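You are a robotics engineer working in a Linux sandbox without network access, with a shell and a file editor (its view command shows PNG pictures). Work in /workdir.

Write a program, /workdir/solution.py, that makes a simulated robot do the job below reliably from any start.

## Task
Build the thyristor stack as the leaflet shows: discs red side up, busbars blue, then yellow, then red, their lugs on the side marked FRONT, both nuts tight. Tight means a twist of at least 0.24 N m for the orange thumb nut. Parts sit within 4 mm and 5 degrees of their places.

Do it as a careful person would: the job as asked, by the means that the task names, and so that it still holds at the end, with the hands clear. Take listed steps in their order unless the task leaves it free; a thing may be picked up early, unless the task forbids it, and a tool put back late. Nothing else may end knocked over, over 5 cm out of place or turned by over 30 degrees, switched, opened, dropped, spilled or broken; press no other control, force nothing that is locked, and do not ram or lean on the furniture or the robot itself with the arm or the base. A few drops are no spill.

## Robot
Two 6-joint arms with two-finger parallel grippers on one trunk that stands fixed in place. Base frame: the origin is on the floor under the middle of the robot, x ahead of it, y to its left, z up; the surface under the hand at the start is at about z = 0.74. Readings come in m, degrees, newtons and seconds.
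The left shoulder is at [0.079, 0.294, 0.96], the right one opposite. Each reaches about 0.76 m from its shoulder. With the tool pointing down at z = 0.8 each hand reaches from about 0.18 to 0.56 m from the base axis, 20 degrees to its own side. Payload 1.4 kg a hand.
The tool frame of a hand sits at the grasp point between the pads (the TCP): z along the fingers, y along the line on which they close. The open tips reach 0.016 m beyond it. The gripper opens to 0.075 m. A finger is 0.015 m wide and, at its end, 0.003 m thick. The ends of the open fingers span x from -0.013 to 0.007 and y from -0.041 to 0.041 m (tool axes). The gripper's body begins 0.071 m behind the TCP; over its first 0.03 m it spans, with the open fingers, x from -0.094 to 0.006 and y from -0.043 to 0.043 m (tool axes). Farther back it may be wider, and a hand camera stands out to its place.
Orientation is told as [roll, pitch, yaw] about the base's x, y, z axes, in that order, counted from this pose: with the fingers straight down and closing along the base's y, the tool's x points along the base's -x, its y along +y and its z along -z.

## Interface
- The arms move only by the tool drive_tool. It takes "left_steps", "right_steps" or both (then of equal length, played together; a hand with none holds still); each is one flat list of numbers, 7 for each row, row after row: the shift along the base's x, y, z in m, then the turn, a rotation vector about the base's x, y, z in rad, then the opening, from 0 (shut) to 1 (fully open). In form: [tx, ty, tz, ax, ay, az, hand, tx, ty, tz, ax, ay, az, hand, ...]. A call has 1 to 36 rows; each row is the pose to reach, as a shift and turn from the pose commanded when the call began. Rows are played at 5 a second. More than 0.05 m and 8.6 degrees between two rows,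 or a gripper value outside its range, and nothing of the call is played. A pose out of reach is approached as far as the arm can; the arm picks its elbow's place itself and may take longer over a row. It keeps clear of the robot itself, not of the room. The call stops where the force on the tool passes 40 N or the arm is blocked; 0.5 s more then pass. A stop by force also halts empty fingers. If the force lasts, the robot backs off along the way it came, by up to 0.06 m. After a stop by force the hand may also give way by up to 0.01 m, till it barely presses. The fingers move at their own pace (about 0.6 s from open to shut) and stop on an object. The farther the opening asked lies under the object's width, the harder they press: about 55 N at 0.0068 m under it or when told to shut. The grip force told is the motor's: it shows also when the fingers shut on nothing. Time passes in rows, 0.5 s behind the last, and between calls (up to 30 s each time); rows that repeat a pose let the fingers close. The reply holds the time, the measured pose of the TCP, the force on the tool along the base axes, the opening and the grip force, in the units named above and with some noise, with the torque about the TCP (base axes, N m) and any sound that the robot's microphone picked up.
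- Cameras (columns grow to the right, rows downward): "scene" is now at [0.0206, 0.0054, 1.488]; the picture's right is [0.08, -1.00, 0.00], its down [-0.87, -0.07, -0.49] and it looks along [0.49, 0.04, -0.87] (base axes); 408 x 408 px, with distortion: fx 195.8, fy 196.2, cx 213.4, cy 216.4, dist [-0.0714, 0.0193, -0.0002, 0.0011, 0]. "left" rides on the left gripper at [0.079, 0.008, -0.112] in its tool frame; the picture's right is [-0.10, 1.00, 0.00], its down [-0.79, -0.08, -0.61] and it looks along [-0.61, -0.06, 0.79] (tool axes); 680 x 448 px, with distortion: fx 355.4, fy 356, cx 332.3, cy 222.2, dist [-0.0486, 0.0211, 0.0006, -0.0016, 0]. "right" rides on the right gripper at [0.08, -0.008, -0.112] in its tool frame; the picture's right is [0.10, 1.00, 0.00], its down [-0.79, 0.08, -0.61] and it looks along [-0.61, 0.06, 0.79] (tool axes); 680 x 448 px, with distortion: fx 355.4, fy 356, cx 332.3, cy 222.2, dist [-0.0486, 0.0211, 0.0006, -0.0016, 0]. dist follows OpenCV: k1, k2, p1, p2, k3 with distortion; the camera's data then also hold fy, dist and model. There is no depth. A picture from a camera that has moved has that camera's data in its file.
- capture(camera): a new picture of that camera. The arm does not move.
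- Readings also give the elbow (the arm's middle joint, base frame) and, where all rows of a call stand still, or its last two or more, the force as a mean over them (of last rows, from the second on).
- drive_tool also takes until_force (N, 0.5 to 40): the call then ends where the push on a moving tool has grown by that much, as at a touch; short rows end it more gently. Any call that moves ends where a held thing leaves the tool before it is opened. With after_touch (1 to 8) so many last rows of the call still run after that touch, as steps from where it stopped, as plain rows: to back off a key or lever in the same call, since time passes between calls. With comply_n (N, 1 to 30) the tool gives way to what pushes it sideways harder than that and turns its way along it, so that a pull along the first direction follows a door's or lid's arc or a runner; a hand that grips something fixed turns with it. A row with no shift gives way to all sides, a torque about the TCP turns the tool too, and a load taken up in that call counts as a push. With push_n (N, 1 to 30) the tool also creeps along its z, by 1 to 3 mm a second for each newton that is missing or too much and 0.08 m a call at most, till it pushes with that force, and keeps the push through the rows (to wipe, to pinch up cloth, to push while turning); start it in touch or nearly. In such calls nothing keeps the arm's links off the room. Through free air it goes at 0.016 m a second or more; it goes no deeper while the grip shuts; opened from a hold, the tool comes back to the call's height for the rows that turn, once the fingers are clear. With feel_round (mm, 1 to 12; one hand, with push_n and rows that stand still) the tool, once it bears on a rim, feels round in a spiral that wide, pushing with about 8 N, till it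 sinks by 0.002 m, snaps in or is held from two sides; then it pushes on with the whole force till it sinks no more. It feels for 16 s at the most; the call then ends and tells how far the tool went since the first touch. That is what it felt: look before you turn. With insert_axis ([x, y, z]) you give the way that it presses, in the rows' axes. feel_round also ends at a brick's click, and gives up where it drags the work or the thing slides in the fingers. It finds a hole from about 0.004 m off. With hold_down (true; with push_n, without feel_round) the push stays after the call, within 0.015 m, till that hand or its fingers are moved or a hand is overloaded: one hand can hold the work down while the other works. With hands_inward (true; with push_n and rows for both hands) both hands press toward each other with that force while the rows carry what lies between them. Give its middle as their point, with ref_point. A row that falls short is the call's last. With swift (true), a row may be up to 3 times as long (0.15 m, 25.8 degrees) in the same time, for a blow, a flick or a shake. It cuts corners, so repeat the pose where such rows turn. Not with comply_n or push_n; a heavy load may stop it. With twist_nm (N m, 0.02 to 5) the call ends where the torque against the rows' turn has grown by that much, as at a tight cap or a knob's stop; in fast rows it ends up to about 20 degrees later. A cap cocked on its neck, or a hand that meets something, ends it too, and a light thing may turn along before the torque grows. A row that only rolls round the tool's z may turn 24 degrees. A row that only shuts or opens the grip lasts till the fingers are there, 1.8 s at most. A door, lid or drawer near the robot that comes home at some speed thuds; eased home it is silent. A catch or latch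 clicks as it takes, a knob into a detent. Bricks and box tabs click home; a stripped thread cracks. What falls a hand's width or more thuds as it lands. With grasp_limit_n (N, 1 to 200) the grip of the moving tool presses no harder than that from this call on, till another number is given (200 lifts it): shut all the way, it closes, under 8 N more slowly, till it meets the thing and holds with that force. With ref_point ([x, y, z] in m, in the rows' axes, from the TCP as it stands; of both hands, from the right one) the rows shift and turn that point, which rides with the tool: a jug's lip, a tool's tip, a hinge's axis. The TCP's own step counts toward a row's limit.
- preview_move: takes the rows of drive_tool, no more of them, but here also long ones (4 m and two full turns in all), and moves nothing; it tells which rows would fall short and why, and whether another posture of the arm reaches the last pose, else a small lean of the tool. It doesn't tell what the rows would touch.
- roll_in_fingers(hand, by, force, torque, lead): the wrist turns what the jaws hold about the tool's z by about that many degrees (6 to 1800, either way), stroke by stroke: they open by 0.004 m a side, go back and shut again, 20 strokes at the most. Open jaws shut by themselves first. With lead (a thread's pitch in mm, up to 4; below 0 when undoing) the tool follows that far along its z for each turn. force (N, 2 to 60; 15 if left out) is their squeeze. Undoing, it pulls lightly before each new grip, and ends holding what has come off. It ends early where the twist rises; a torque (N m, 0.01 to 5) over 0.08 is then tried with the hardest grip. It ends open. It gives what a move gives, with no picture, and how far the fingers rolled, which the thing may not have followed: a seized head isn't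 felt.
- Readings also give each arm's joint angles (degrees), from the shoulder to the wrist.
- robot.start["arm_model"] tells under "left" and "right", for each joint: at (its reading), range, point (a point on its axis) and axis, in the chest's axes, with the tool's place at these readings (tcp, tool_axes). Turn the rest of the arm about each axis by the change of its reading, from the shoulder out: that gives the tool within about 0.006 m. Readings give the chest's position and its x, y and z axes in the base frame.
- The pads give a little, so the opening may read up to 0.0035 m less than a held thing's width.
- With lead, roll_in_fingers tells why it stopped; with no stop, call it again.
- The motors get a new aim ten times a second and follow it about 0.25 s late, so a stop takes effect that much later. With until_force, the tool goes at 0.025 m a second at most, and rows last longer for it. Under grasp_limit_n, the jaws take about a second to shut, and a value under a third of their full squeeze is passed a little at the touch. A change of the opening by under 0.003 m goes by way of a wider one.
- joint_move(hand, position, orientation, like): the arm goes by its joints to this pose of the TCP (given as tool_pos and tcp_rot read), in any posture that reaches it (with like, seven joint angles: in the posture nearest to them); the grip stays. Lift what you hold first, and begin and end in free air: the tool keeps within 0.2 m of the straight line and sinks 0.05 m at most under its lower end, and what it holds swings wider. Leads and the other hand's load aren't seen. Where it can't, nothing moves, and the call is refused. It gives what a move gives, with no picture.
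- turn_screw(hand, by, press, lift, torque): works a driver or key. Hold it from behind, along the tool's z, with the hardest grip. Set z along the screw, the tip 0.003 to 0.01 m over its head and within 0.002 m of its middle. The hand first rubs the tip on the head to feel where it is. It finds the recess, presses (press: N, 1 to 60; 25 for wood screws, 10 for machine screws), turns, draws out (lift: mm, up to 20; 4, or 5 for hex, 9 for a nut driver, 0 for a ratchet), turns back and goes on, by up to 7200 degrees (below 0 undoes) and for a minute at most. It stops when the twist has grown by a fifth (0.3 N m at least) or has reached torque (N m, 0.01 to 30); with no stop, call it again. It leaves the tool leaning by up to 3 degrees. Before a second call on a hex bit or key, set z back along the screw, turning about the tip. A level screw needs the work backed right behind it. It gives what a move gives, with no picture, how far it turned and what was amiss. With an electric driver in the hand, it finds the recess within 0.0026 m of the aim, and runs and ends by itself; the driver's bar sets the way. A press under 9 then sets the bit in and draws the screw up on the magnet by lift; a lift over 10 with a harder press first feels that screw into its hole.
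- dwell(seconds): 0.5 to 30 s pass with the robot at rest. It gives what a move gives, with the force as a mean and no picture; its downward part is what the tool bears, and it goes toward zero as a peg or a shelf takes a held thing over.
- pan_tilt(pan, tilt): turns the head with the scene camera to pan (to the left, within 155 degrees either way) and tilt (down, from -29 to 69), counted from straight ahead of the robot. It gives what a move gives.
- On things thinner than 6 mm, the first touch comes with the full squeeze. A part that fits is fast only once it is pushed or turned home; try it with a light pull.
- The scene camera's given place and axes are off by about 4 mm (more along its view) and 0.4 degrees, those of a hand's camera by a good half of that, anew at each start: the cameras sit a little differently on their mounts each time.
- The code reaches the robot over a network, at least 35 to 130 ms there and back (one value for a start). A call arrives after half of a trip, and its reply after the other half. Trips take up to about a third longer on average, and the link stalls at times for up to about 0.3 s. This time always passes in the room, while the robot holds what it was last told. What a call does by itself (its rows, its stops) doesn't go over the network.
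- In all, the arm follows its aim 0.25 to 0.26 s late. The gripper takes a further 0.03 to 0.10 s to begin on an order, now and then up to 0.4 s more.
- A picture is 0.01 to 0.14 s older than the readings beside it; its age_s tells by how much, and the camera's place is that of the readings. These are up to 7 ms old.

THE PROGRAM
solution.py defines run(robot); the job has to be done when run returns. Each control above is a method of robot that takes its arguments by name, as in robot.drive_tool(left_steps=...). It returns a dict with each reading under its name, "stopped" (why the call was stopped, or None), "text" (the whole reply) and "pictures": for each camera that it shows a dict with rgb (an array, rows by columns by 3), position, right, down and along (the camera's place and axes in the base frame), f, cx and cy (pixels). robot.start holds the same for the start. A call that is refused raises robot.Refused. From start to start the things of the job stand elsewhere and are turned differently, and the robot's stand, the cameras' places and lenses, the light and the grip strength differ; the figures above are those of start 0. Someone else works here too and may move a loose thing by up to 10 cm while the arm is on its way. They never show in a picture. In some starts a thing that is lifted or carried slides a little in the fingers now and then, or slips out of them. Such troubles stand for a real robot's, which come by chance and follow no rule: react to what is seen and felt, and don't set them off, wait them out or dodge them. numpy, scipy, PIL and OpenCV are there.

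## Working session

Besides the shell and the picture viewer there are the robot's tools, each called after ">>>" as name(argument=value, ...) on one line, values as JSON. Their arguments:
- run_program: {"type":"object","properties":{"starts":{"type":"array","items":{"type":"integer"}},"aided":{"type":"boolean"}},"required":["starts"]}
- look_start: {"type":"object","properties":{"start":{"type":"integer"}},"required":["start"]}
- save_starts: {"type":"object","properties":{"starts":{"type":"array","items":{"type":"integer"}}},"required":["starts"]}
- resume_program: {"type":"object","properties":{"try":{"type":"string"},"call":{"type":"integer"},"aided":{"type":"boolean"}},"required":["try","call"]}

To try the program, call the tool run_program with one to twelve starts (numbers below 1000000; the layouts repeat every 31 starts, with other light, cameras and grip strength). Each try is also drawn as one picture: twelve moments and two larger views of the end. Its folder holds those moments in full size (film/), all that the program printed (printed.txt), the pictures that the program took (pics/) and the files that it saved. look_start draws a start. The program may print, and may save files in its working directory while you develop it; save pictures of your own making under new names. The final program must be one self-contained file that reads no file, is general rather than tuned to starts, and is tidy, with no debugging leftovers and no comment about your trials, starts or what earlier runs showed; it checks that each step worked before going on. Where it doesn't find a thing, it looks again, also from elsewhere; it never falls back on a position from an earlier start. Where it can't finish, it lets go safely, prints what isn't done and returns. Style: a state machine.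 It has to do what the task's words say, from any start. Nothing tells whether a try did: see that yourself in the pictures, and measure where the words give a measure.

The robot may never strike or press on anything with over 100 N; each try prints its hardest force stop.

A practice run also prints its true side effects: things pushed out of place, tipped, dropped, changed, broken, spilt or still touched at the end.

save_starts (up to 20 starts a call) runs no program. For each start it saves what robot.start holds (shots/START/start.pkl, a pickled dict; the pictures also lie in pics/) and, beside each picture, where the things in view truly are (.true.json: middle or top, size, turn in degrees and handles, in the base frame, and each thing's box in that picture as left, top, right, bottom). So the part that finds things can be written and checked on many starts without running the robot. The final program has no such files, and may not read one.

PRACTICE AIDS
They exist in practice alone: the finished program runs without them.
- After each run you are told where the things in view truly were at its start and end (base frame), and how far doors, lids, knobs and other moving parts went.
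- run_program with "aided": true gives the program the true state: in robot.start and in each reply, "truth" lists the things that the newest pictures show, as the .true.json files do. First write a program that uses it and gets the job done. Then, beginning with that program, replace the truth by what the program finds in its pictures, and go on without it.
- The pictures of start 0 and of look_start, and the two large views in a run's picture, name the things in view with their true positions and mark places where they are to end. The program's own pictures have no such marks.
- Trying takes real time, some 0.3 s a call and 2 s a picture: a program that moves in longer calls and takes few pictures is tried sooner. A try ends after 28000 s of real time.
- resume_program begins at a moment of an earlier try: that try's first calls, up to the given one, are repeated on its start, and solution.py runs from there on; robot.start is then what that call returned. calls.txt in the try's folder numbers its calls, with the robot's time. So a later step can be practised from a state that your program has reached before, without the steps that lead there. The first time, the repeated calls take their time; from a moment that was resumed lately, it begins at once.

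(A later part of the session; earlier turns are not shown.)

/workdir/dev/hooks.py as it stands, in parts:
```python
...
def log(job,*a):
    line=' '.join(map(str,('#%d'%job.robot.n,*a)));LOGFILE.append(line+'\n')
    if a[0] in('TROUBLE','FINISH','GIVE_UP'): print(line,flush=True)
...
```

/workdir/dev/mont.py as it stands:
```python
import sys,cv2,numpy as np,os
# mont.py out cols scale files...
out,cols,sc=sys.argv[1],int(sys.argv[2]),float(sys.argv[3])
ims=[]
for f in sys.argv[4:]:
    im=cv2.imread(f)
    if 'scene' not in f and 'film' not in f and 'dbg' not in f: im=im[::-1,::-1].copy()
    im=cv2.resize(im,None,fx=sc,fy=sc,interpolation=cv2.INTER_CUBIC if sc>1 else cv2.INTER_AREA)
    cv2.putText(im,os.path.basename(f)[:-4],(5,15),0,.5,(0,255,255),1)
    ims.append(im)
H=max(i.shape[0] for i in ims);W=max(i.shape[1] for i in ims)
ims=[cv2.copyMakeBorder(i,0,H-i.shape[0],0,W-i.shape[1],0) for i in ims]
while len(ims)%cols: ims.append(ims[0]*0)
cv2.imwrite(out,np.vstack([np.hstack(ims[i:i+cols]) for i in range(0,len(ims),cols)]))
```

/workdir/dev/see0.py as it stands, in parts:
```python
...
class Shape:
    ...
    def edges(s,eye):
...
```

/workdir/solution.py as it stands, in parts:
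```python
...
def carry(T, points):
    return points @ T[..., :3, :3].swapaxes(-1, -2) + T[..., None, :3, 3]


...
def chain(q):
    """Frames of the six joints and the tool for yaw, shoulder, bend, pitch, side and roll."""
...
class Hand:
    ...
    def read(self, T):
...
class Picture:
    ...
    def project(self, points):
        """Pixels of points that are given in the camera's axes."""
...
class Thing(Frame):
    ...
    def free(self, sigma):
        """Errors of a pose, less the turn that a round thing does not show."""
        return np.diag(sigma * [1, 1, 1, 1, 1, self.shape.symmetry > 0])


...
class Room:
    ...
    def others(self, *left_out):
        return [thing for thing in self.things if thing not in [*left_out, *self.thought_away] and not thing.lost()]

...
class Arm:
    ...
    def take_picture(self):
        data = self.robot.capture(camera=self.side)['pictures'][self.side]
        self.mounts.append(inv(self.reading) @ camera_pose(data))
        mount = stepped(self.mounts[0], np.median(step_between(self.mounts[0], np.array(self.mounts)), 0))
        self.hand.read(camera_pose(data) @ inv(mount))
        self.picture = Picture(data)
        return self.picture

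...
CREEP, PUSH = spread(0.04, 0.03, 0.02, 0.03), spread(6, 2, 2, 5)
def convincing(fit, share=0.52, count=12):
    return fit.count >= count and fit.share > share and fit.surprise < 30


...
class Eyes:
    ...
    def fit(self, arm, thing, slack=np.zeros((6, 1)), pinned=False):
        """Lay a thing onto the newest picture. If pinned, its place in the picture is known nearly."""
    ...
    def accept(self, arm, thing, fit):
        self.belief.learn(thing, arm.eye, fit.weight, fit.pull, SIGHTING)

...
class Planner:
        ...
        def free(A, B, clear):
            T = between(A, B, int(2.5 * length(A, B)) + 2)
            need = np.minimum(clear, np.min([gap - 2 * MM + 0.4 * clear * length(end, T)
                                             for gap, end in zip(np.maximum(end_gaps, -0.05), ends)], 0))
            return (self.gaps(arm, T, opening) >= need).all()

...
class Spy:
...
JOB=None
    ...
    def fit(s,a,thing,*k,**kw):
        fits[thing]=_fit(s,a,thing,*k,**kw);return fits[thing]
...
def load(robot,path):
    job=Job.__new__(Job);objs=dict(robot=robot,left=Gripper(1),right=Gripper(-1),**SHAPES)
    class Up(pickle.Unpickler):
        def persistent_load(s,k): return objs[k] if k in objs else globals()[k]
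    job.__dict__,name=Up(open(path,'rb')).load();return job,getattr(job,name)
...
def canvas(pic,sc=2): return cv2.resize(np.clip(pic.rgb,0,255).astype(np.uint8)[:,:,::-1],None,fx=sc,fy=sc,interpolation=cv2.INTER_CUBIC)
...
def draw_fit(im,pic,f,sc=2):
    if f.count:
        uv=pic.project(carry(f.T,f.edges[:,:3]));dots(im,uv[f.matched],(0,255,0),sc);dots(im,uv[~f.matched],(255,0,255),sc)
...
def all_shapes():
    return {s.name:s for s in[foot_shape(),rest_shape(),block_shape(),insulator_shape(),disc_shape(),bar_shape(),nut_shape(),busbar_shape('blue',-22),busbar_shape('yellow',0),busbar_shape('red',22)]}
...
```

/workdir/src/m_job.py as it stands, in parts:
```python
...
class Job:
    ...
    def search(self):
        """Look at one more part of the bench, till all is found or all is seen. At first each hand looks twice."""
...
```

```bash
cd /workdir; cat src/a_geometry.py dev/dbg.py dev/det.py dev/lib.py
```

```text
from collections import namedtuple
from contextlib import suppress
from functools import cached_property

import cv2
import numpy as np
from scipy import ndimage
from scipy.sparse.csgraph import dijkstra
from scipy.spatial import ConvexHull
from scipy.spatial.transform import Rotation

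MM, DEG = 1e-3, np.pi / 180
EX, EY, EZ = np.eye(3)
TABLE = 0.74


class Trouble(Exception):
    """A step did not work out."""


# ---------------------------------------------------------------- rigid motions

def shift(x=0.0, y=0.0, z=0.0):
    x, y, z = np.broadcast_arrays(x, y, z)
    T = np.tile(np.eye(4), x.shape + (1, 1))
    T[..., :3, 3] = np.stack([x, y, z], -1)
    return T


def turn(axis, angle):
    """Turn about the x (0), y (1) or z (2) axis."""
    i, j = (axis + 1) % 3, (axis + 2) % 3
    T = np.tile(np.eye(4), np.shape(angle) + (1, 1))
    T[..., i, i] = T[..., j, j] = np.cos(angle)
    T[..., j, i] = np.sin(angle)
    T[..., i, j] = -np.sin(angle)
    return T


def inv(T):
    out = T.copy()
    out[..., :3, :3] = T[..., :3, :3].swapaxes(-1, -2)
    out[..., :3, 3:] = -out[..., :3, :3] @ T[..., :3, 3:]
    return out


def carry(T, points):
    return points @ T[..., :3, :3].swapaxes(-1, -2) + T[..., None, :3, 3]


def nudge(x):
    """The motion of a shift and a rotation vector."""
    x = np.asarray(x, float)
    T = shift(x[..., 0], x[..., 1], x[..., 2])
    T[..., :3, :3] = Rotation.from_rotvec(x[..., 3:]).as_matrix()
    return T


def step_between(A, B):
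    """Shift and rotation vector from A to B, in the axes that both are given in."""
    spin = Rotation.from_matrix(B[..., :3, :3] @ A[..., :3, :3].swapaxes(-1, -2))
    return np.concatenate([B[..., :3, 3] - A[..., :3, 3], spin.as_rotvec()], -1)


def stepped(A, step):
    T = nudge(step)
    T[..., :3, :3] = T[..., :3, :3] @ A[..., :3, :3]
    T[..., :3, 3] += A[..., :3, 3]
    return T


def between(A, B, count):
    return stepped(A, np.linspace(0, 1, count + 1)[1:, None] * step_between(A, B))


def adjoint(T):
    R, p = T[:3, :3], T[:3, 3]
    return np.block([[R, np.cross(p, R.T).T], [np.zeros((3, 3)), R]])


def norm(v):
    return np.linalg.norm(v, axis=-1)


def yaw_of(T):
    return np.arctan2(T[..., 1, 0], T[..., 0, 0])


def wrap(angle, period=2 * np.pi):
    return (angle + period / 2) % period - period / 2


def grid(*axes):
    """All combinations of the given values, as one flat array for each axis."""
    return [a.ravel() for a in np.meshgrid(*axes, indexing='ij')]


def spread(xy, z, tilt, yaw):
    """Standard deviations of a pose, from mm and degrees."""
    return np.array([xy * MM, xy * MM, z * MM, tilt * DEG, tilt * DEG, yaw * DEG])


DOWN = turn(1, np.pi)


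def tool_axes(heading, lean, roll=0.0):
    """The tool pointing down, leant forward along its heading, rolled about its fingers."""
    return turn(2, heading) @ turn(1, -np.asarray(lean)) @ turn(2, roll) @ DOWN


# ---------------------------------------------------------------- convex solids

FACES = 14


def solid(corners):
    """Half-spaces (normal, offset) of the hull of some points, padded to one length."""
    planes = np.unique(ConvexHull(corners).equations.round(7), axis=0) * [1, 1, 1, -1]
    return planes[np.arange(FACES) % len(planes)]


def box_corners(low, high):
    return np.stack(grid(*zip(low, high)), 1).astype(float)


def moved_solids(T, solids):
    normals = solids[..., :3] @ T[:3, :3].T
    return np.concatenate([normals, solids[..., 3:] + normals @ T[:3, 3:]], -1)


def hidden(eye, points, solids):
    """Which points lie behind one of the solids."""
    if not len(solids) or not len(points):
        return np.zeros(len(points), bool)
    rays = points - eye
    slope = (rays @ solids[..., :3].reshape(-1, 3).T).reshape(len(rays), -1, FACES)
    t = (solids[..., 3] - solids[..., :3] @ eye - 0.3 * MM) / (slope + 1e-12)
    enter = np.where(slope < 0, t, 0).max(2)
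    leave = np.where(slope < 0, 9, t).min(2)
    return (enter < np.minimum(leave, 1 - MM / norm(rays)[:, None])).any(1)


def box_distance(points, low, high):
    out = np.maximum(low - points, points - high)
    return norm(np.maximum(out, 0)) + np.minimum(out.max(-1), 0)


class Field:
    """Distance to a union of convex hulls, looked up in a grid."""

    def __init__(self, hulls, cell, pad=0.036):
        corners = np.vstack(hulls)
        self.cell, self.low = cell, corners.min(0) - pad
        self.size = np.ceil((corners.max(0) + pad - self.low) / cell).astype(int) + 1
        x, y, z = np.ix_(*[self.low[k] + cell * np.arange(self.size[k]) for k in range(3)])
        free = np.ones(self.size, bool)
        for hull in hulls:
            free &= np.any([a * x + b * y + c * z > d + cell / 2
                            for a, b, c, d in ConvexHull(hull).equations * [1, 1, 1, -1]], 0)
        distance = ndimage.distance_transform_edt(free) - ndimage.distance_transform_edt(~free)
        self.values = (distance * cell).astype(np.float32)

    def __call__(self, points):
        index = np.clip(((points - self.low) / self.cell + 0.5).astype(np.int32), 0, self.size - 1)
        return self.values[index[..., 0], index[..., 1], index[..., 2]]


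np.set_printoptions(precision=2,suppress=True,linewidth=200)
U=np.array([1e3]*3+[1/DEG]*3)
def truth_pose(t):
    T=turn(2,t['yaw']*DEG);T[:3,3]=np.array(t['centre'])-T[:3,:3]@[0,-.0178 if 'tipped' in t['name'] else 0,0];T[2,3]=t['foot_top_z'][0];return T
def truth_name(t):
    n=t['name']
    return n.replace('-tipped','') if 'tipped' in n else {'stack foot':'foot','brown insulator':'insulator','disc thyristor':'disc','orange thumb nut':'thumb nut'}.get(n,n)
def canvas(pic,sc=2): return cv2.resize(np.clip(pic.rgb,0,255).astype(np.uint8)[:,:,::-1],None,fx=sc,fy=sc,interpolation=cv2.INTER_CUBIC)
def dots(im,uv,col,sc=2,r=13):
    for u in uv:
        if abs(u).max()<5000: cv2.circle(im,tuple(np.int32(((u+.5)*sc-.5)*16)),r,col,-1,16,4)
def draw_fit(im,pic,f,sc=2):
    if f.count:
        uv=pic.project(carry(f.T,f.edges[:,:3]));dots(im,uv[f.matched],(0,255,0),sc);dots(im,uv[~f.matched],(255,0,255),sc)
def merged_truth(n):
    out=[]
    for f in sorted(glob.glob(f'/workdir/shots/{n}/pics/*.true.json')):
        for t in json.load(open(f))['things']:
            if not any(u['name']==t['name'] and np.linalg.norm(np.subtract(t['centre'],u['centre']))<.01 for u in out): out.append(t)
    return out
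def all_shapes():
    return {s.name:s for s in[foot_shape(),rest_shape(),block_shape(),insulator_shape(),disc_shape(),bar_shape(),nut_shape(),busbar_shape('blue',-22),busbar_shape('yellow',0),busbar_shape('red',22)]}
def truth_pose(t):
    T=turn(2,t['yaw']*DEG);c=np.array(t['centre']);bus='tipped' in t['name']
    if t['tilt'] and bus:
        # the direction of the tilt is not told: take the one that best gives the told heights
        s=SHAPES[truth_name(t)];a=np.arange(72)*5*DEG;R=turn(2,a)@turn(0,t['tilt']*DEG)@turn(2,-a)@T
        R[:,:3,3]=c-R[:,:3,:3]@s.middle;z=carry(R,s.corners)[:,:,2];zb=carry(R,box_corners(s.corners.min(0),s.corners.max(0)))[:,:,2]
        return R[(abs(z.min(1)-t['foot_top_z'][0])+abs(z.max(1)-t['foot_top_z'][1])).argmin()]
    T[:3,3]=c-T[:3,:3]@[0,-.0178 if bus else 0,0];T[2,3]=t['foot_top_z'][0];return T
# bench + detector on the start pictures:  det.py start...
exec(open('/workdir/dev/lib.py').read())
SHAPES=all_shapes()
class R:
    def __init__(s,n): s.start=pickle.load(open(f'/workdir/shots/{n}/start.pkl','rb'))
    def capture(s,camera): return s.start
_h=Gripper(1),Gripper(-1)
Gripper=lambda s:_h[s<0]
for k in 'foot rest block insulator disc bar nut'.split():
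    sh=globals()[k+'_shape']();globals()[k+'_shape']=(lambda sh:lambda:sh)(sh)
busbar_shape=lambda c,x:SHAPES[c+' busbar']
np.set_printoptions(precision=0)
import os
if os.environ.get('V'):
    _c=Picture.candidates;_f=Eyes.fit
    def c(s,shape,*a):
        r=_c(s,shape,*a)
        if os.environ['V'] in shape.name: print('   cand',shape.name,*['%.2f %s/%.0f'%(l,(inv(F)@T)[:2,3]*1e3,yaw_of(inv(F)@T)/DEG) for l,T in r])
        return r
    def f(s,arm,thing,*a,**k):
        r=_f(s,arm,thing,*a,**k)
        if k and os.environ['V'] in thing.shape.name: print('      fit %.2f/%d/%.0f'%(r.share,r.count,r.surprise))
        return r
    Picture.candidates=c;Eyes.fit=f
for n in list(map(int,sys.argv[1:])) or range(31):
    job=Job(R(n));tr=merged_truth(n);t0=time.time();room=job.room
    F=truth_pose(([t for t in tr if t['name']=='stack foot']+[dict(name='',centre=[.544,-.021,.83],yaw=-135,tilt=0,foot_top_z=[.74,.9])])[0])
    D=job.robot.start['pictures']['scene'];ok=job.eyes.find_mat(D);job.eyes.find_leaflet(D);room.search_anew()
    def bench(F):
        c=carry(inv(F)@room.mat.T,room.mat.shape.corners)[::2,:2];L=inv(F)@room.leaflet.T;M=inv(F)@room.mat.T;m=M[:2,3];c=c[np.argsort(np.arctan2(*(c-m).T[::-1]))]
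        return 'mat %s yaw %.1f walls %d'%(np.r_[c[0],c[1]]*1e3,wrap(yaw_of(M),np.pi/2)/DEG,len(room.mat.shape.slabs))+(' no leaflet' if room.leaflet.lost() else ' leaflet %s/%.0f'%(L[:2,3]*1e3,yaw_of(L)/DEG))
    print(n,ok and bench(F),*['true %s/%.0f'%((inv(F)@truth_pose(t))[:2,3]*1e3,yaw_of(inv(F)@truth_pose(t))/DEG) for t in tr if t['name']=='leaflet'],'%.1fs'%(time.time()-t0))
    ims=[]
    for a in job.arms:
        t0=time.time();job.eyes.look_round(a);ims.append((a,canvas(a.picture,1),time.time()-t0))
    errs=[];G=np.eye(4) if job.foot.lost() else F@inv(job.foot.T)
    for th in room.others():
        ts=[truth_pose(t) for t in tr if truth_name(t)==th.shape.name]
        if not ts: errs.append(th.shape.name[:4]+'?');continue
        W=G@th.T;T=min(ts,key=lambda T:norm((T-W)[:3,3]));e=norm((T-W)[:3,3])*1e3;y=abs(wrap(yaw_of(T)-yaw_of(W),th.shape.symmetry))/DEG if th.shape.symmetry else 0
        if e>5 or y>3: errs.append('%s %.0fmm/%.0f'%(th.shape.name[:5],e,y))
    print('    abs',(G@job.foot.T-job.foot.T)[:2,3]*1e3,'lost',[t.shape.name[:5] for t in room.lost()],'off',errs,'%.1fs %.1fs'%(ims[0][2],ims[1][2]),'' if job.foot.lost() else bench(job.foot.T),flush=True)
    if len(sys.argv)>1:
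        for a,im,_ in ims:
            for th in room.others()+[room.mat,room.leaflet]:
                T=inv(a.eye.world())@th.T;e=a.picture.facing_edges(th.shape,T,Fingers.solids)
                dots(im,a.picture.project(carry(T,e[:,:3])),(0,255,255),1)
        pal=np.array([(80,160,80),(0,0,0),(190,190,190),(200,150,80),(255,0,0),(0,255,255),(0,0,255),(0,140,255),(60,110,200),(30,50,100),(0,130,130),(150,200,240)],np.uint8)
        cv2.imwrite(f'/tmp/det_{n}_dbg.png',np.hstack([x[::-1,::-1] for a,im,_ in ims for x in(im,pal[a.picture.labels])]))
import glob,pickle,json,time,sys
exec('\n'.join(open(f).read() for f in sorted(glob.glob('/workdir/src/[a-y]_*.py'))))
exec(open('/workdir/dev/dbg.py').read())
```

```bash
cd /workdir; f=runs/017_start22/log.txt; grep -n -B12 -A6 'left the tool' $f | cut -c1-190; python3 - <<'E'
import re,numpy as np
v=[(l.split()[0],np.array(re.search(r'inhand \[(.*)\]',l).group(1).split(),float)) for l in open('/workdir/runs/017_start22/log.txt') if 'inhand' in l]
for n,x in v:
    if abs(x[:3]).max()>3 or abs(x[3:]).max()>3: print(n,x)
print(len(v))
E
grep FETCH $f | awk '{print $4,$5,$6,$9,$10}' | sort | uniq -c | sort -rn | head -20
```

```text
486-#1019 CHOOSE 2018s 
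487-#1019 FETCH 2021s insulator left cost 2.8 lean 28 at [0. 0. 7.] w42 from [-54. -92.]/-24 to [-28. -80.]/-29
488-#1021  look l seen 10 innov 0.7  | insu 0.88/57/2 true-est [-8.31 14.87 -0.02] tilt 0
489-#1026  look l seen 10 innov 0.5  | insu 0.77/47/2 true-est [-7.86 12.95  0.96] tilt 1 inhand [-0.94  0.49 -2.29 -0.19  0.65  0.01]
490-#1026 SET_ASIDE 2035s 
491-#1032  look l seen 9 innov 1.0  | insu 0.83/60/1 true-est [-8.85 14.62 -0.21] tilt 0
492-#1032 CHOOSE 2044s 
493-#1032 FETCH 2048s insulator left cost 2.4 lean 20 at [0. 0. 7.] w42 from [-29. -79.]/-29 to [-21. -87.]/-16
494-#1035  look l seen 8 innov 0.9  | insu 0.79/61/2 true-est [-8.82 14.47 -0.3 ] tilt 0
495-#1039 TROUBLE the insulator slipped out
496-#1039 RECOVER 2059s 
497-#1039 AFTER_DROP 2059s 
498:#1040   STOP stopped in row 2 (left hand): the held thing left the tool; the commanded pose is now the measured one
499-#1041 CHOOSE 2061s 
500-#1041 SEARCH 2061s 
501-#1043  found insulator  true-est [-9.15 13.65 -0.01] tilt 0
502-#1043  look l seen 13 innov 0.4  | insu 0.85/61/0 true-est [-9.15 13.65 -0.01] tilt 0
503-#1043  room mat [-277.04 -250.01] [276.21 749.94] leaflet [ -2.28 294.26  -1.79] 14 lost [] unseen 105
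504-#1043 SEARCH 2065s 
#254 [-0.3   1.22  3.54 -0.21  0.09  0.01]
#295 [ 0.04  0.16 -3.28 -0.8   0.03 -0.04]
#760 [-0.84  1.06 -3.08  0.61  0.46 -0.01]
#816 [-0.79  1.01 -4.08  0.72  0.62 -0.01]
#912 [ 2.12 -1.66  3.47  0.81  0.89 -0.04]
#933 [-1.59  0.67  7.15 -0.13 -0.96 -0.1 ]
#1234 [-0.15  1.69 -3.08  0.64  0.18  0.02]
#1485 [-2.22 -1.21 -4.87 -0.74  1.84  0.02]
#1499 [ 0.    0.26 -3.2   0.59 -0.05  0.01]
#1540 [-0.91 -0.99 -6.16 -1.14  0.54  0.  ]
#1608 [-1.47  0.27 -1.54  2.87  8.02 -0.04]
127
     28 insulator left cost 20 at
     22 insulator left cost 28 at
     12 insulator left cost 10 at
     11 insulator left cost 35 at
     10 insulator left cost 44 at
      9 thumb nut right lean 44
      7 insulator left cost 40 at
      4 thumb nut right lean 40
      4 insulator right cost 40 at
      3 thumb nut right lean 52
      2 insulator right cost 28 at
      2 insulator left cost 50 at
      2 insulator left cost 48 at
      2 insulator left cost -12 at
      1 insulator right cost 44 at
      1 insulator right cost 35 at
      1 insulator left cost 61 at
      1 insulator left cost 34 at
      1 insulator left cost 19 at
      1 insulator left cost 0 at
```

```bash
cd /workdir; cat runs/018_start0/pics/005_left.json | head -c 900; echo; ls runs/018_start0/pics | sed -n '4,14p'; grep -E 'look|room' runs/018_start0/log.txt | head -24 | cut -c1-210; R=runs/018_start0; rm -f m.png; python3 dev/mont.py m.png 3 0.5 $(ls $R/dbg_0[0-3]*.jpg | head -12)
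```

```text
000_right.png
000_scene.json
000_scene.png
004_scene.json
004_scene.png
006_left.json
006_left.png
009_left.json
009_left.png
013_right.json
013_right.png
#5  look l seen 9 innov 6.4 cool!0.20/99/9 
#5  room mat [-266.69 -253.52] [285.78 747.37] leaflet [  9.66 299.05  -0.01] 8 lost ['disc', 'cooling block', 'clamp bar', 'blue busbar', 'yellow busbar', 'busbar rest'] unseen 106
#7  look l seen 11 innov 1.8 cool!0.55/104/9 
#7  room mat [-270.75 -252.37] [279.43 747.28] leaflet [  7.25 300.38  -0.05] 8 lost ['cooling block', 'clamp bar', 'busbar rest'] unseen 80
#10  look r seen 11 innov 5.6 cool!0.33/100/12 busb!0.60/99/4 
#10  room mat [-270.6  -252.84] [279.32 746.71] leaflet [  6.89 300.21  -0.25] 8 lost ['cooling block', 'clamp bar', 'busbar rest'] unseen 48
#13  look r seen 10 innov 2.5 cool!0.24/113/5 
#13  room mat [-270.1  -251.77] [277.48 746.48] leaflet [  6.19 299.48   0.01] 8 lost ['cooling block', 'busbar rest'] unseen 34
#16  look l seen 8 innov 2.2  
#16  room mat [-270.22 -251.55] [277.19 746.6 ] leaflet [  5.65 299.82   0.07] 8 lost ['busbar rest'] unseen 23
#19  look l seen 11 innov 0.6  
#19  room mat [-270.16 -251.78] [276.87 746.15] leaflet [  5.54 299.98   0.12] 8 lost ['busbar rest'] unseen 19
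#22  look r seen 7 innov 5.0  
#22  room mat [-270.36 -251.61] [276.67 746.36] leaflet [  5.66 299.55   0.23] 8 lost ['busbar rest'] unseen 16
#24  look r seen 7 innov 2.2  
#24  room mat [-270.34 -251.51] [276.65 746.44] leaflet [  5.64 299.56   0.21] 8 lost ['busbar rest'] unseen 13
#27  look l seen 4 innov 0.4  
#27  room mat [-270.33 -251.52] [276.66 746.43] leaflet [  5.63 299.57   0.19] 8 lost ['busbar rest'] unseen 10
#29  look l seen 0 innov 0.0  
#29  room mat [-270.33 -251.52] [276.66 746.43] leaflet [  5.63 299.57   0.19] 8 lost ['busbar rest'] unseen 5
#32  look r seen 0 innov 0.0  
#32  room mat [-270.33 -251.52] [276.66 746.43] leaflet [  5.63 299.57   0.19] 8 lost ['busbar rest'] unseen 1
#34  look r seen 0 innov 0.0  
#34  room mat [-270.33 -251.52] [276.66 746.43] leaflet [  5.63 299.57   0.19] 8 lost ['busbar rest'] unseen 0cat: runs/018_start0/pics/005_left.json: No such file or directory
```

View /workdir/m.png

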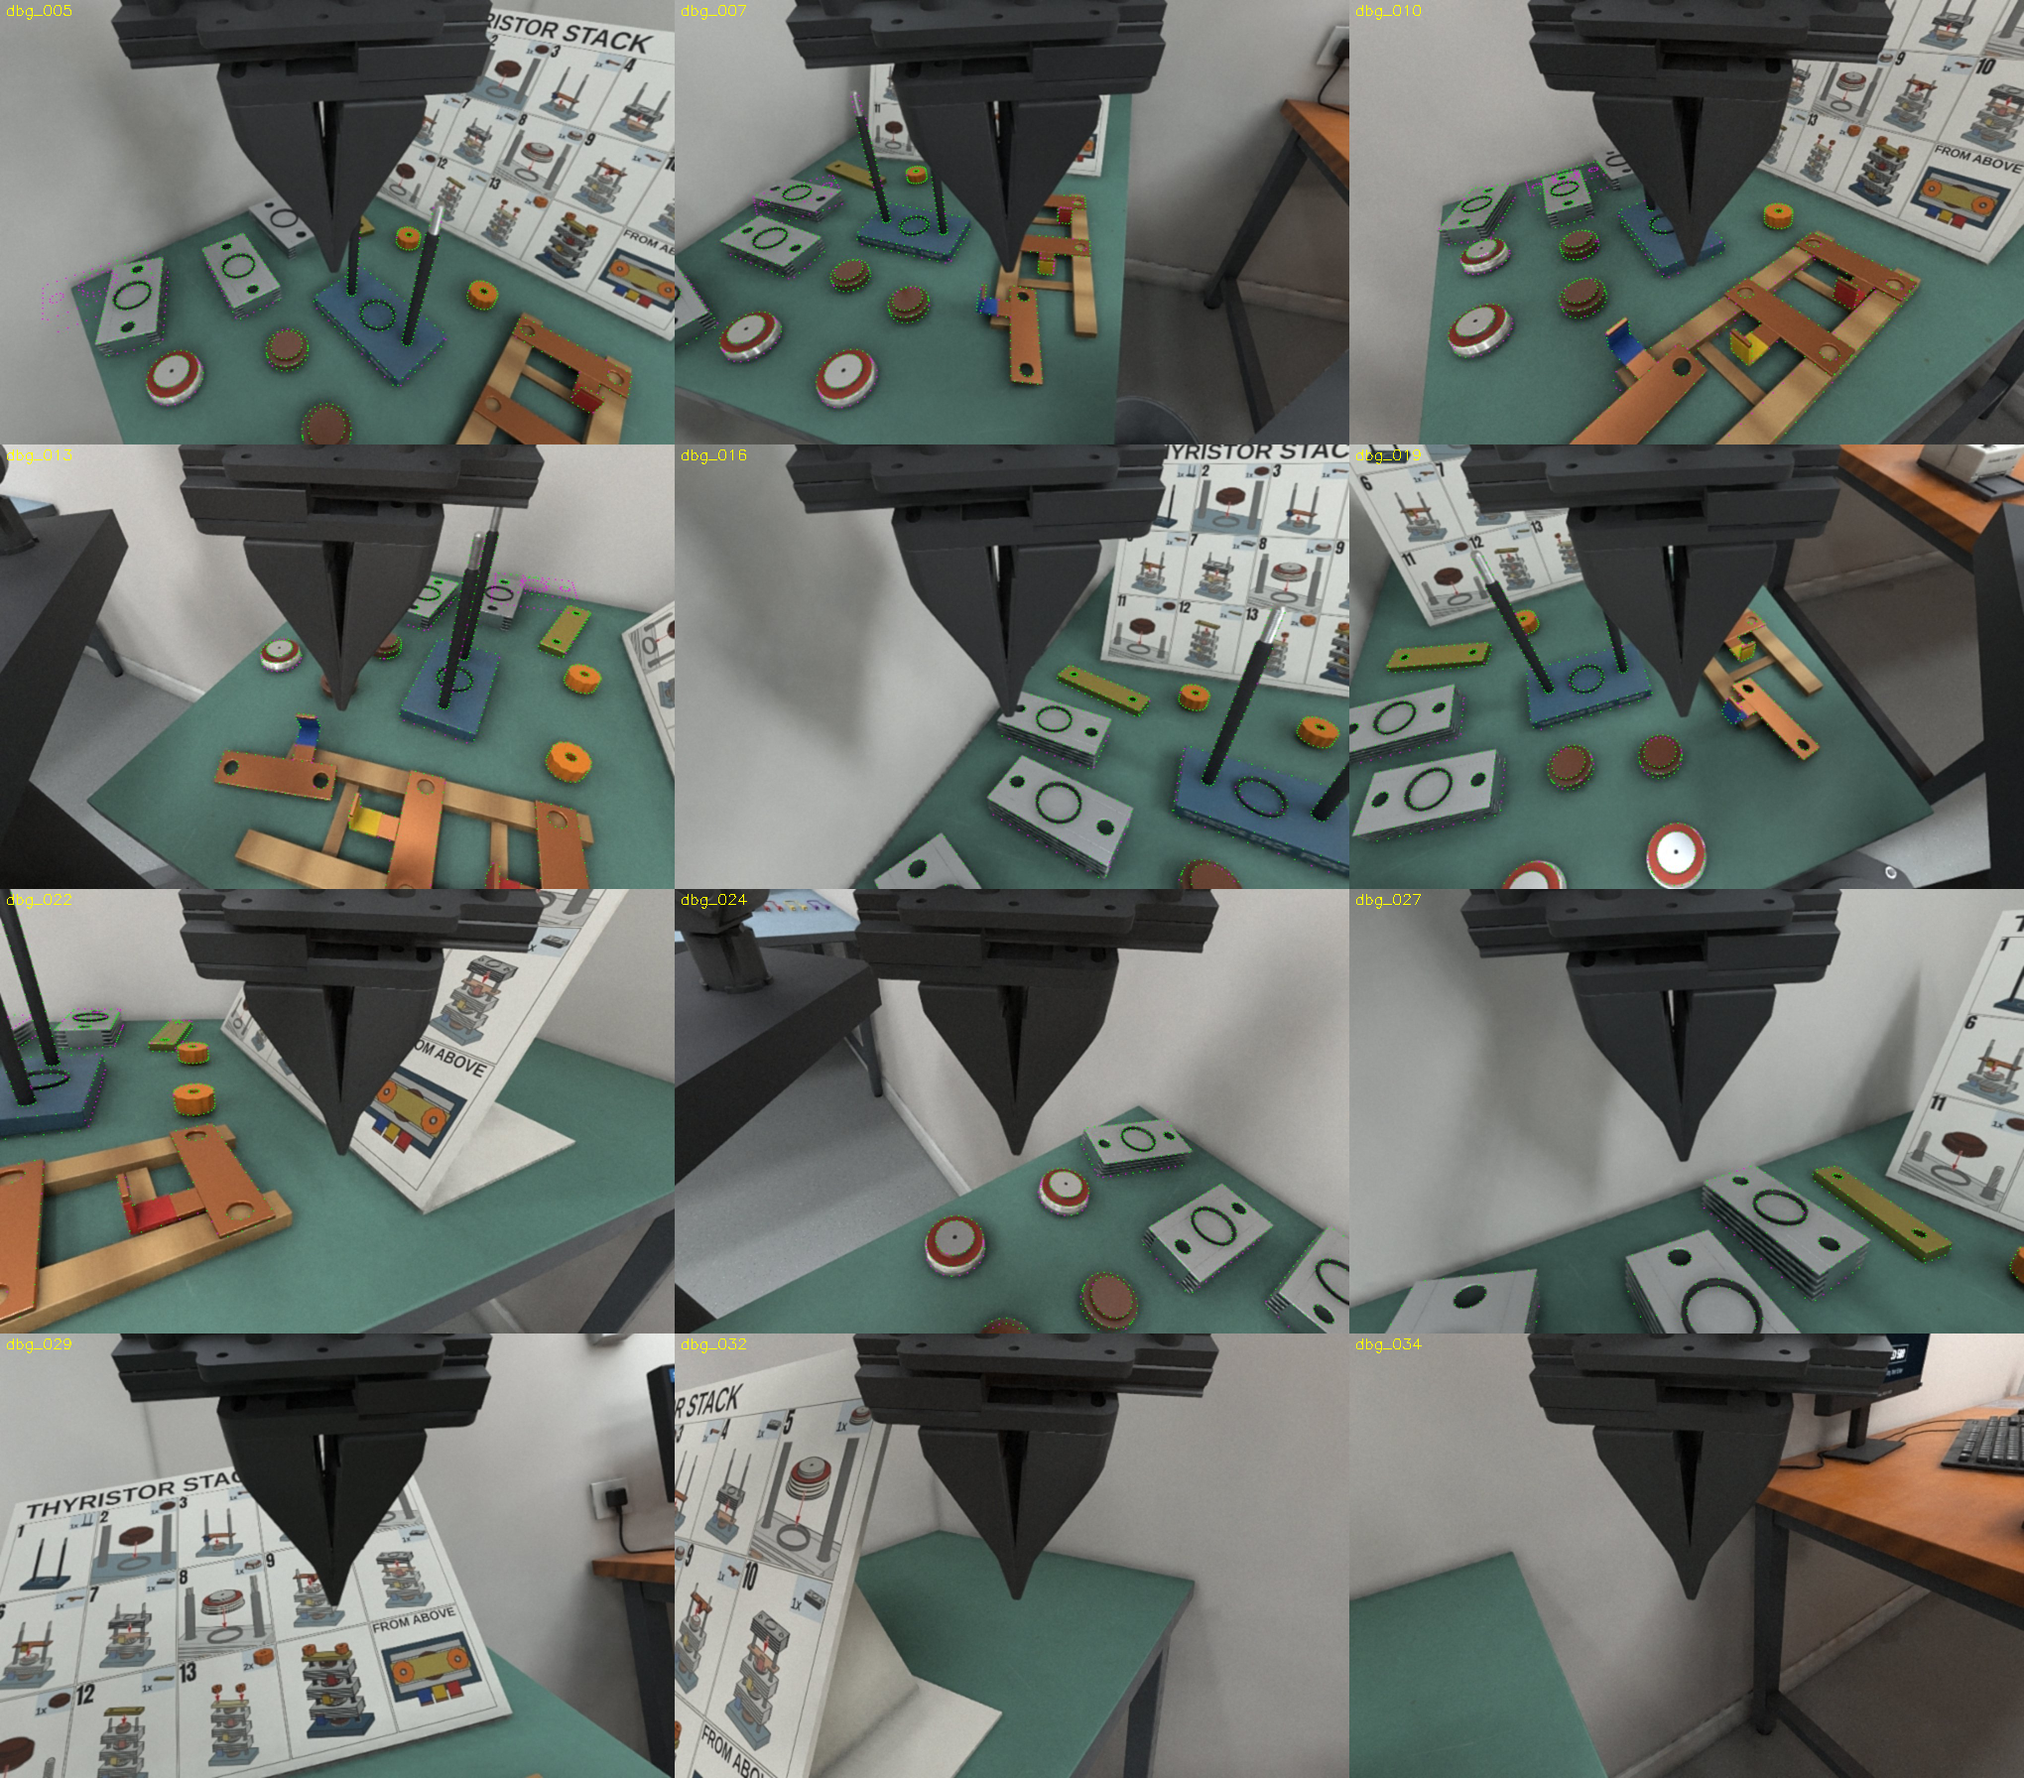

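```bash
cd /workdir; cat runs/018_start0/pics/006_left.json; echo; cat > dev/rep.py <<'E'
# replay helpers: exec after building solution.py
import sys,pickle,glob,os,json
exec(open('/workdir/solution.py').read())
SHAPES=all_shapes()
def captures(run):
    calls=[int(l.split()[0]) for l in open(f'/workdir/runs/{run}/calls.txt') if l.split()[-1]=='capture']
    pics=[f for f in sorted(glob.glob(f'/workdir/runs/{run}/pics/*.png'),key=lambda f:int(os.path.basename(f).split('_')[0])) if not os.path.basename(f).startswith('000')]
    assert len(calls)==len(pics),(len(calls),len(pics));return dict(zip(calls,pics))
def picdata(f):
    d=json.load(open(f[:-4]+'.json'));d['rgb']=cv2.imread(f)[:,:,::-1].copy();return d
class Rep:
    class Refused(Exception): pass
    def __init__(s,run): s.run=run;s.caps=captures(run);s.n=0;s.truth=[];s.plays=pickle.load(open(f'/workdir/runs/{run}/plays.pkl','rb'))
    def capture(s,camera): return dict(pictures={camera:picdata(s.caps[s.n])})
def at(run,n):
    """the job just before the look of call n"""
    global JOB
    r=Rep(run);cks=[(int(os.path.basename(f).split('_')[1]),os.path.getmtime(f),f) for f in glob.glob(f'/workdir/runs/{run}/ck_*.pkl')]
    k,_,f=max(c for c in cks if c[0]<n);job,_=load(r,f);JOB=job;r.n=n
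    for a in job.arms:
        p=[p for p in r.plays if p['side']==a.side and p['n']<n]
        if p: a.reading=a.hand.place@chain(p[-1]['q'])[6];a.hand.read(a.reading);a.opening=p[-1]['op'];a.aim=p[-1]['aim']
    return job,[a for a in job.arms if a.side in r.caps[n]][0]
E
cat > /tmp/t.py <<'E'
exec(open('/workdir/dev/rep.py').read())
ims=[]
for run,n in (('018_start0',422),('018_start0',446),('018_start22',54),('018_start22',134)):
    job,arm=at(run,n);arm.take_picture();rest=job.room.things[-1]
    for t in job.room.others():
        f=job.eyes.fit(arm,t)
        if convincing(f) and t is not rest: job.eyes.accept(arm,t,f)
    f=job.eyes.fit(arm,rest,rest.free(PUSH));print(f.share,f.count)
    im=canvas(arm.picture,3);draw_fit(im,arm.picture,f,3);uv=arm.picture.project(carry(f.T,f.edges[:,:3]))*3
    c=uv.mean(0).astype(int);im=cv2.getRectSubPix(im,(900,700),tuple(map(float,c)));ims.append(im[::-1,::-1])
cv2.imwrite('/workdir/m.png',np.vstack([np.hstack(ims[:2]),np.hstack(ims[2:])]))
E
rm -f m.png; cd /tmp/mk; timeout 200 python3 /tmp/t.py; grep -h -A12 '"busbar rest"' /workdir/shots/0/pics/000_right.true.json | head -30; python3 -c "
import json
for t in json.load(open('/workdir/shots/0/pics/000_scene.true.json'))['things']: print(t)" | cut -c1-250
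```

```text
{"position": [0.3102, 0.0094, 1.0731], "right": [-0.073, 0.9972, 0.0142], "down": [0.6315, 0.0352, 0.7745], "along": [0.7719, 0.0654, -0.6324], "f": 355.4, "cx": 332.3, "cy": 222.2, "fy": 356.0, "dist": [-0.0486, 0.0211, 0.0006, -0.0016, 0], "model": "radial", "age_s": 0.019}
0.5955056179775281 89
0.5878378378378378 148
0.5588235294117647 68
0.6639344262295082 122
{"time_s": 0.0, "things": [{"name": "brown insulator", "centre": [0.5, 0.069, 0.749], "size": [0.042, 0.042, 0.018], "yaw": -132.0, "tilt": 0, "foot_top_z": [0.74, 0.758], "box": [452, 215, 473, 237]}, {"name": "blue-tipped busbar", "centre": [0.346, -0.058, 0.763], "size": [0.108, 0.065, 0.024], "yaw": 152.0, "tilt": 17, "foot_top_z": [0.74, 0.785], "box": [324, 33, 418, 158]}, {"name": "cooling block", "centre": [0.541, 0.25, 0.752], "size": [0.11, 0.056, 0.025], "yaw": -158.0, "tilt": 0, "foot_top_z": [0.74, 0.765], "box": [540, 223, 601, 295]}, {"name": "disc thyristor", "centre": [0.462, 0.17, 0.75], "size": [0.05, 0.05, 0.02], "yaw": -149.0, "tilt": 0, "foot_top_z": [0.74, 0.76], "box": [520, 193, 564, 230]}, {"name": "yellow-tipped busbar", "centre": [0.42, -0.149, 0.762], "size": [0.108, 0.065, 0.024], "yaw": -125.0, "tilt": 0, "foot_top_z": [0.75, 0.774], "box": [221, 134, 320, 208]}, {"name": "cooling block", "centre": [0.596, 0.146, 0.752], "size": [0.11, 0.056, 0.025], "yaw": -142.0, "tilt": 0, "foot_top_z": [0.74, 0.765], "box": [483, 249, 497, 265]}, {"name": "disc thyristor", "centre": [0.373, 0.094, 0.75], "size": [0.05, 0.05, 0.02], "yaw": 146.0, "tilt": 0, "foot_top_z": [0.74, 0.76], "box": [489, 116, 541, 164]}, {"name": "red-tipped busbar", "centre": [0.501, -0.207, 0.762], "size": [0.108, 0.065, 0.024], "yaw": -125.0, "tilt": 0, "foot_top_z": [0.75, 0.774], "box": [178, 187, 268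, 255]}, {"name": "cooling block", "centre": [0.692, 0.11, 0.752], "size": [0.11, 0.056, 0.025], "yaw": -137.0, "tilt": 0, "foot_top_z": [0.74, 0.765], "box": [409, 304, 418, 326]}, {"name": "brown insulator", "centre": [0.427, 0.022, 0.749], "size": [0.042, 0.042, 0.018], "yaw": 24.0, "tilt": 0, "foot_top_z": [0.74, 0.758], "box": [416, 161, 455, 196]}, {"name": "clamp bar", "centre": [0.74, 0.024, 0.745], "size": [0.116, 0.03, 0.01], "yaw": -149.0, "tilt": 0, "foot_top_z": [0.74, 0.75], "box": [362, 311, 403, 355]}, {"name": "orange thumb nut", "centre": [0.677, -0.064, 0.75], "size": [0.032, 0.032, 0.02], "yaw": 118.0, "tilt": 0, "foot_top_z": [0.74, 0.76], "box": [325, 304, 346, 324]}, {"name": "orange thumb nut", "centre": [0.585, -0.144, 0.75], "size": [0.032, 0.032, 0.02], "yaw": 67.0, "tilt": 0, "foot_top_z": [0.74, 0.76], "box": [272, 259, 297, 283]}, {"name": "busbar rest", "centre": [0.434, -0.159, 0.745], "size": [0.108, 0.25, 0.01], "yaw": -125.0, "tilt": 0, "foot_top_z": [0.74, 0.75], "box": [175, 42, 391, 257]}, {"name": "stack foot", "centre": [0.544, -0.021, 0.834], "size": [0.13, 0.075, 0.188], "yaw": -135.0, "tilt": 0, "foot_top_z": [0.74, 0.928], "box": [325, 205, 420, 389]}]}
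{'name': 'brown insulator', 'centre': [0.5, 0.069, 0.749], 'size': [0.042, 0.042, 0.018], 'yaw': -132.0, 'tilt': 0, 'foot_top_z': [0.74, 0.758], 'box': [204, 201, 213, 209]}
{'name': 'blue-tipped busbar', 'centre': [0.346, -0.058, 0.763], 'size': [0.108, 0.065, 0.024], 'yaw': 152.0, 'tilt': 17, 'foot_top_z': [0.74, 0.785], 'box': [230, 225, 249, 253]}
{'name': 'cooling block', 'centre': [0.541, 0.25, 0.752], 'size': [0.11, 0.056, 0.025], 'yaw': -158.0, 'tilt': 0, 'foot_top_z': [0.74, 0.765], 'box': [165, 183, 180, 206]}
{'name': 'disc thyristor', 'centre': [0.462, 0.17, 0.75], 'size': [0.05, 0.05, 0.02], 'yaw': -149.0, 'tilt': 0, 'foot_top_z': [0.74, 0.76], 'box': [181, 205, 192, 215]}
{'name': 'yellow-tipped busbar', 'centre': [0.42, -0.149, 0.762], 'size': [0.108, 0.065, 0.024], 'yaw': -125.0, 'tilt': 0, 'foot_top_z': [0.75, 0.774], 'box': [251, 212, 273, 231]}
{'name': 'cooling block', 'centre': [0.596, 0.146, 0.752], 'size': [0.11, 0.056, 0.025], 'yaw': -142.0, 'tilt': 0, 'foot_top_z': [0.74, 0.765], 'box': [184, 176, 206, 198]}
{'name': 'disc thyristor', 'centre': [0.373, 0.094, 0.75], 'size': [0.05, 0.05, 0.02], 'yaw': 146.0, 'tilt': 0, 'foot_top_z': [0.74, 0.76], 'box': [194, 224, 206, 235]}
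{'name': 'red-tipped busbar', 'centre': [0.501, -0.207, 0.762], 'size': [0.108, 0.065, 0.024], 'yaw': -125.0, 'tilt': 0, 'foot_top_z': [0.75, 0.774]}
{'name': 'cooling block', 'centre': [0.692, 0.11, 0.752], 'size': [0.11, 0.056, 0.025], 'yaw': -137.0, 'tilt': 0, 'foot_top_z': [0.74, 0.765], 'box': [193, 162, 216, 183]}
{'name': 'brown insulator', 'centre': [0.427, 0.022, 0.749], 'size': [0.042, 0.042, 0.018], 'yaw': 24.0, 'tilt': 0, 'foot_top_z': [0.74, 0.758], 'box': [213, 215, 223, 225]}
{'name': 'clamp bar', 'centre': [0.74, 0.024, 0.745], 'size': [0.116, 0.03, 0.01], 'yaw': -149.0, 'tilt': 0, 'foot_top_z': [0.74, 0.75], 'box': [214, 159, 231, 176]}
{'name': 'orange thumb nut', 'centre': [0.677, -0.064, 0.75], 'size': [0.032, 0.032, 0.02], 'yaw': 118.0, 'tilt': 0, 'foot_top_z': [0.74, 0.76], 'box': [236, 173, 242, 179]}
{'name': 'orange thumb nut', 'centre': [0.585, -0.144, 0.75], 'size': [0.032, 0.032, 0.02], 'yaw': 67.0, 'tilt': 0, 'foot_top_z': [0.74, 0.76]}
{'name': 'busbar rest', 'centre': [0.434, -0.159, 0.745], 'size': [0.108, 0.25, 0.01], 'yaw': -125.0, 'tilt': 0, 'foot_top_z': [0.74, 0.75], 'box': [232, 208, 274, 251]}
{'name': 'stack foot', 'centre': [0.544, -0.021, 0.834], 'size': [0.13, 0.075, 0.188], 'yaw': -135.0, 'tilt': 0, 'foot_top_z': [0.74, 0.928], 'box': [214, 165, 244, 213]}
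```

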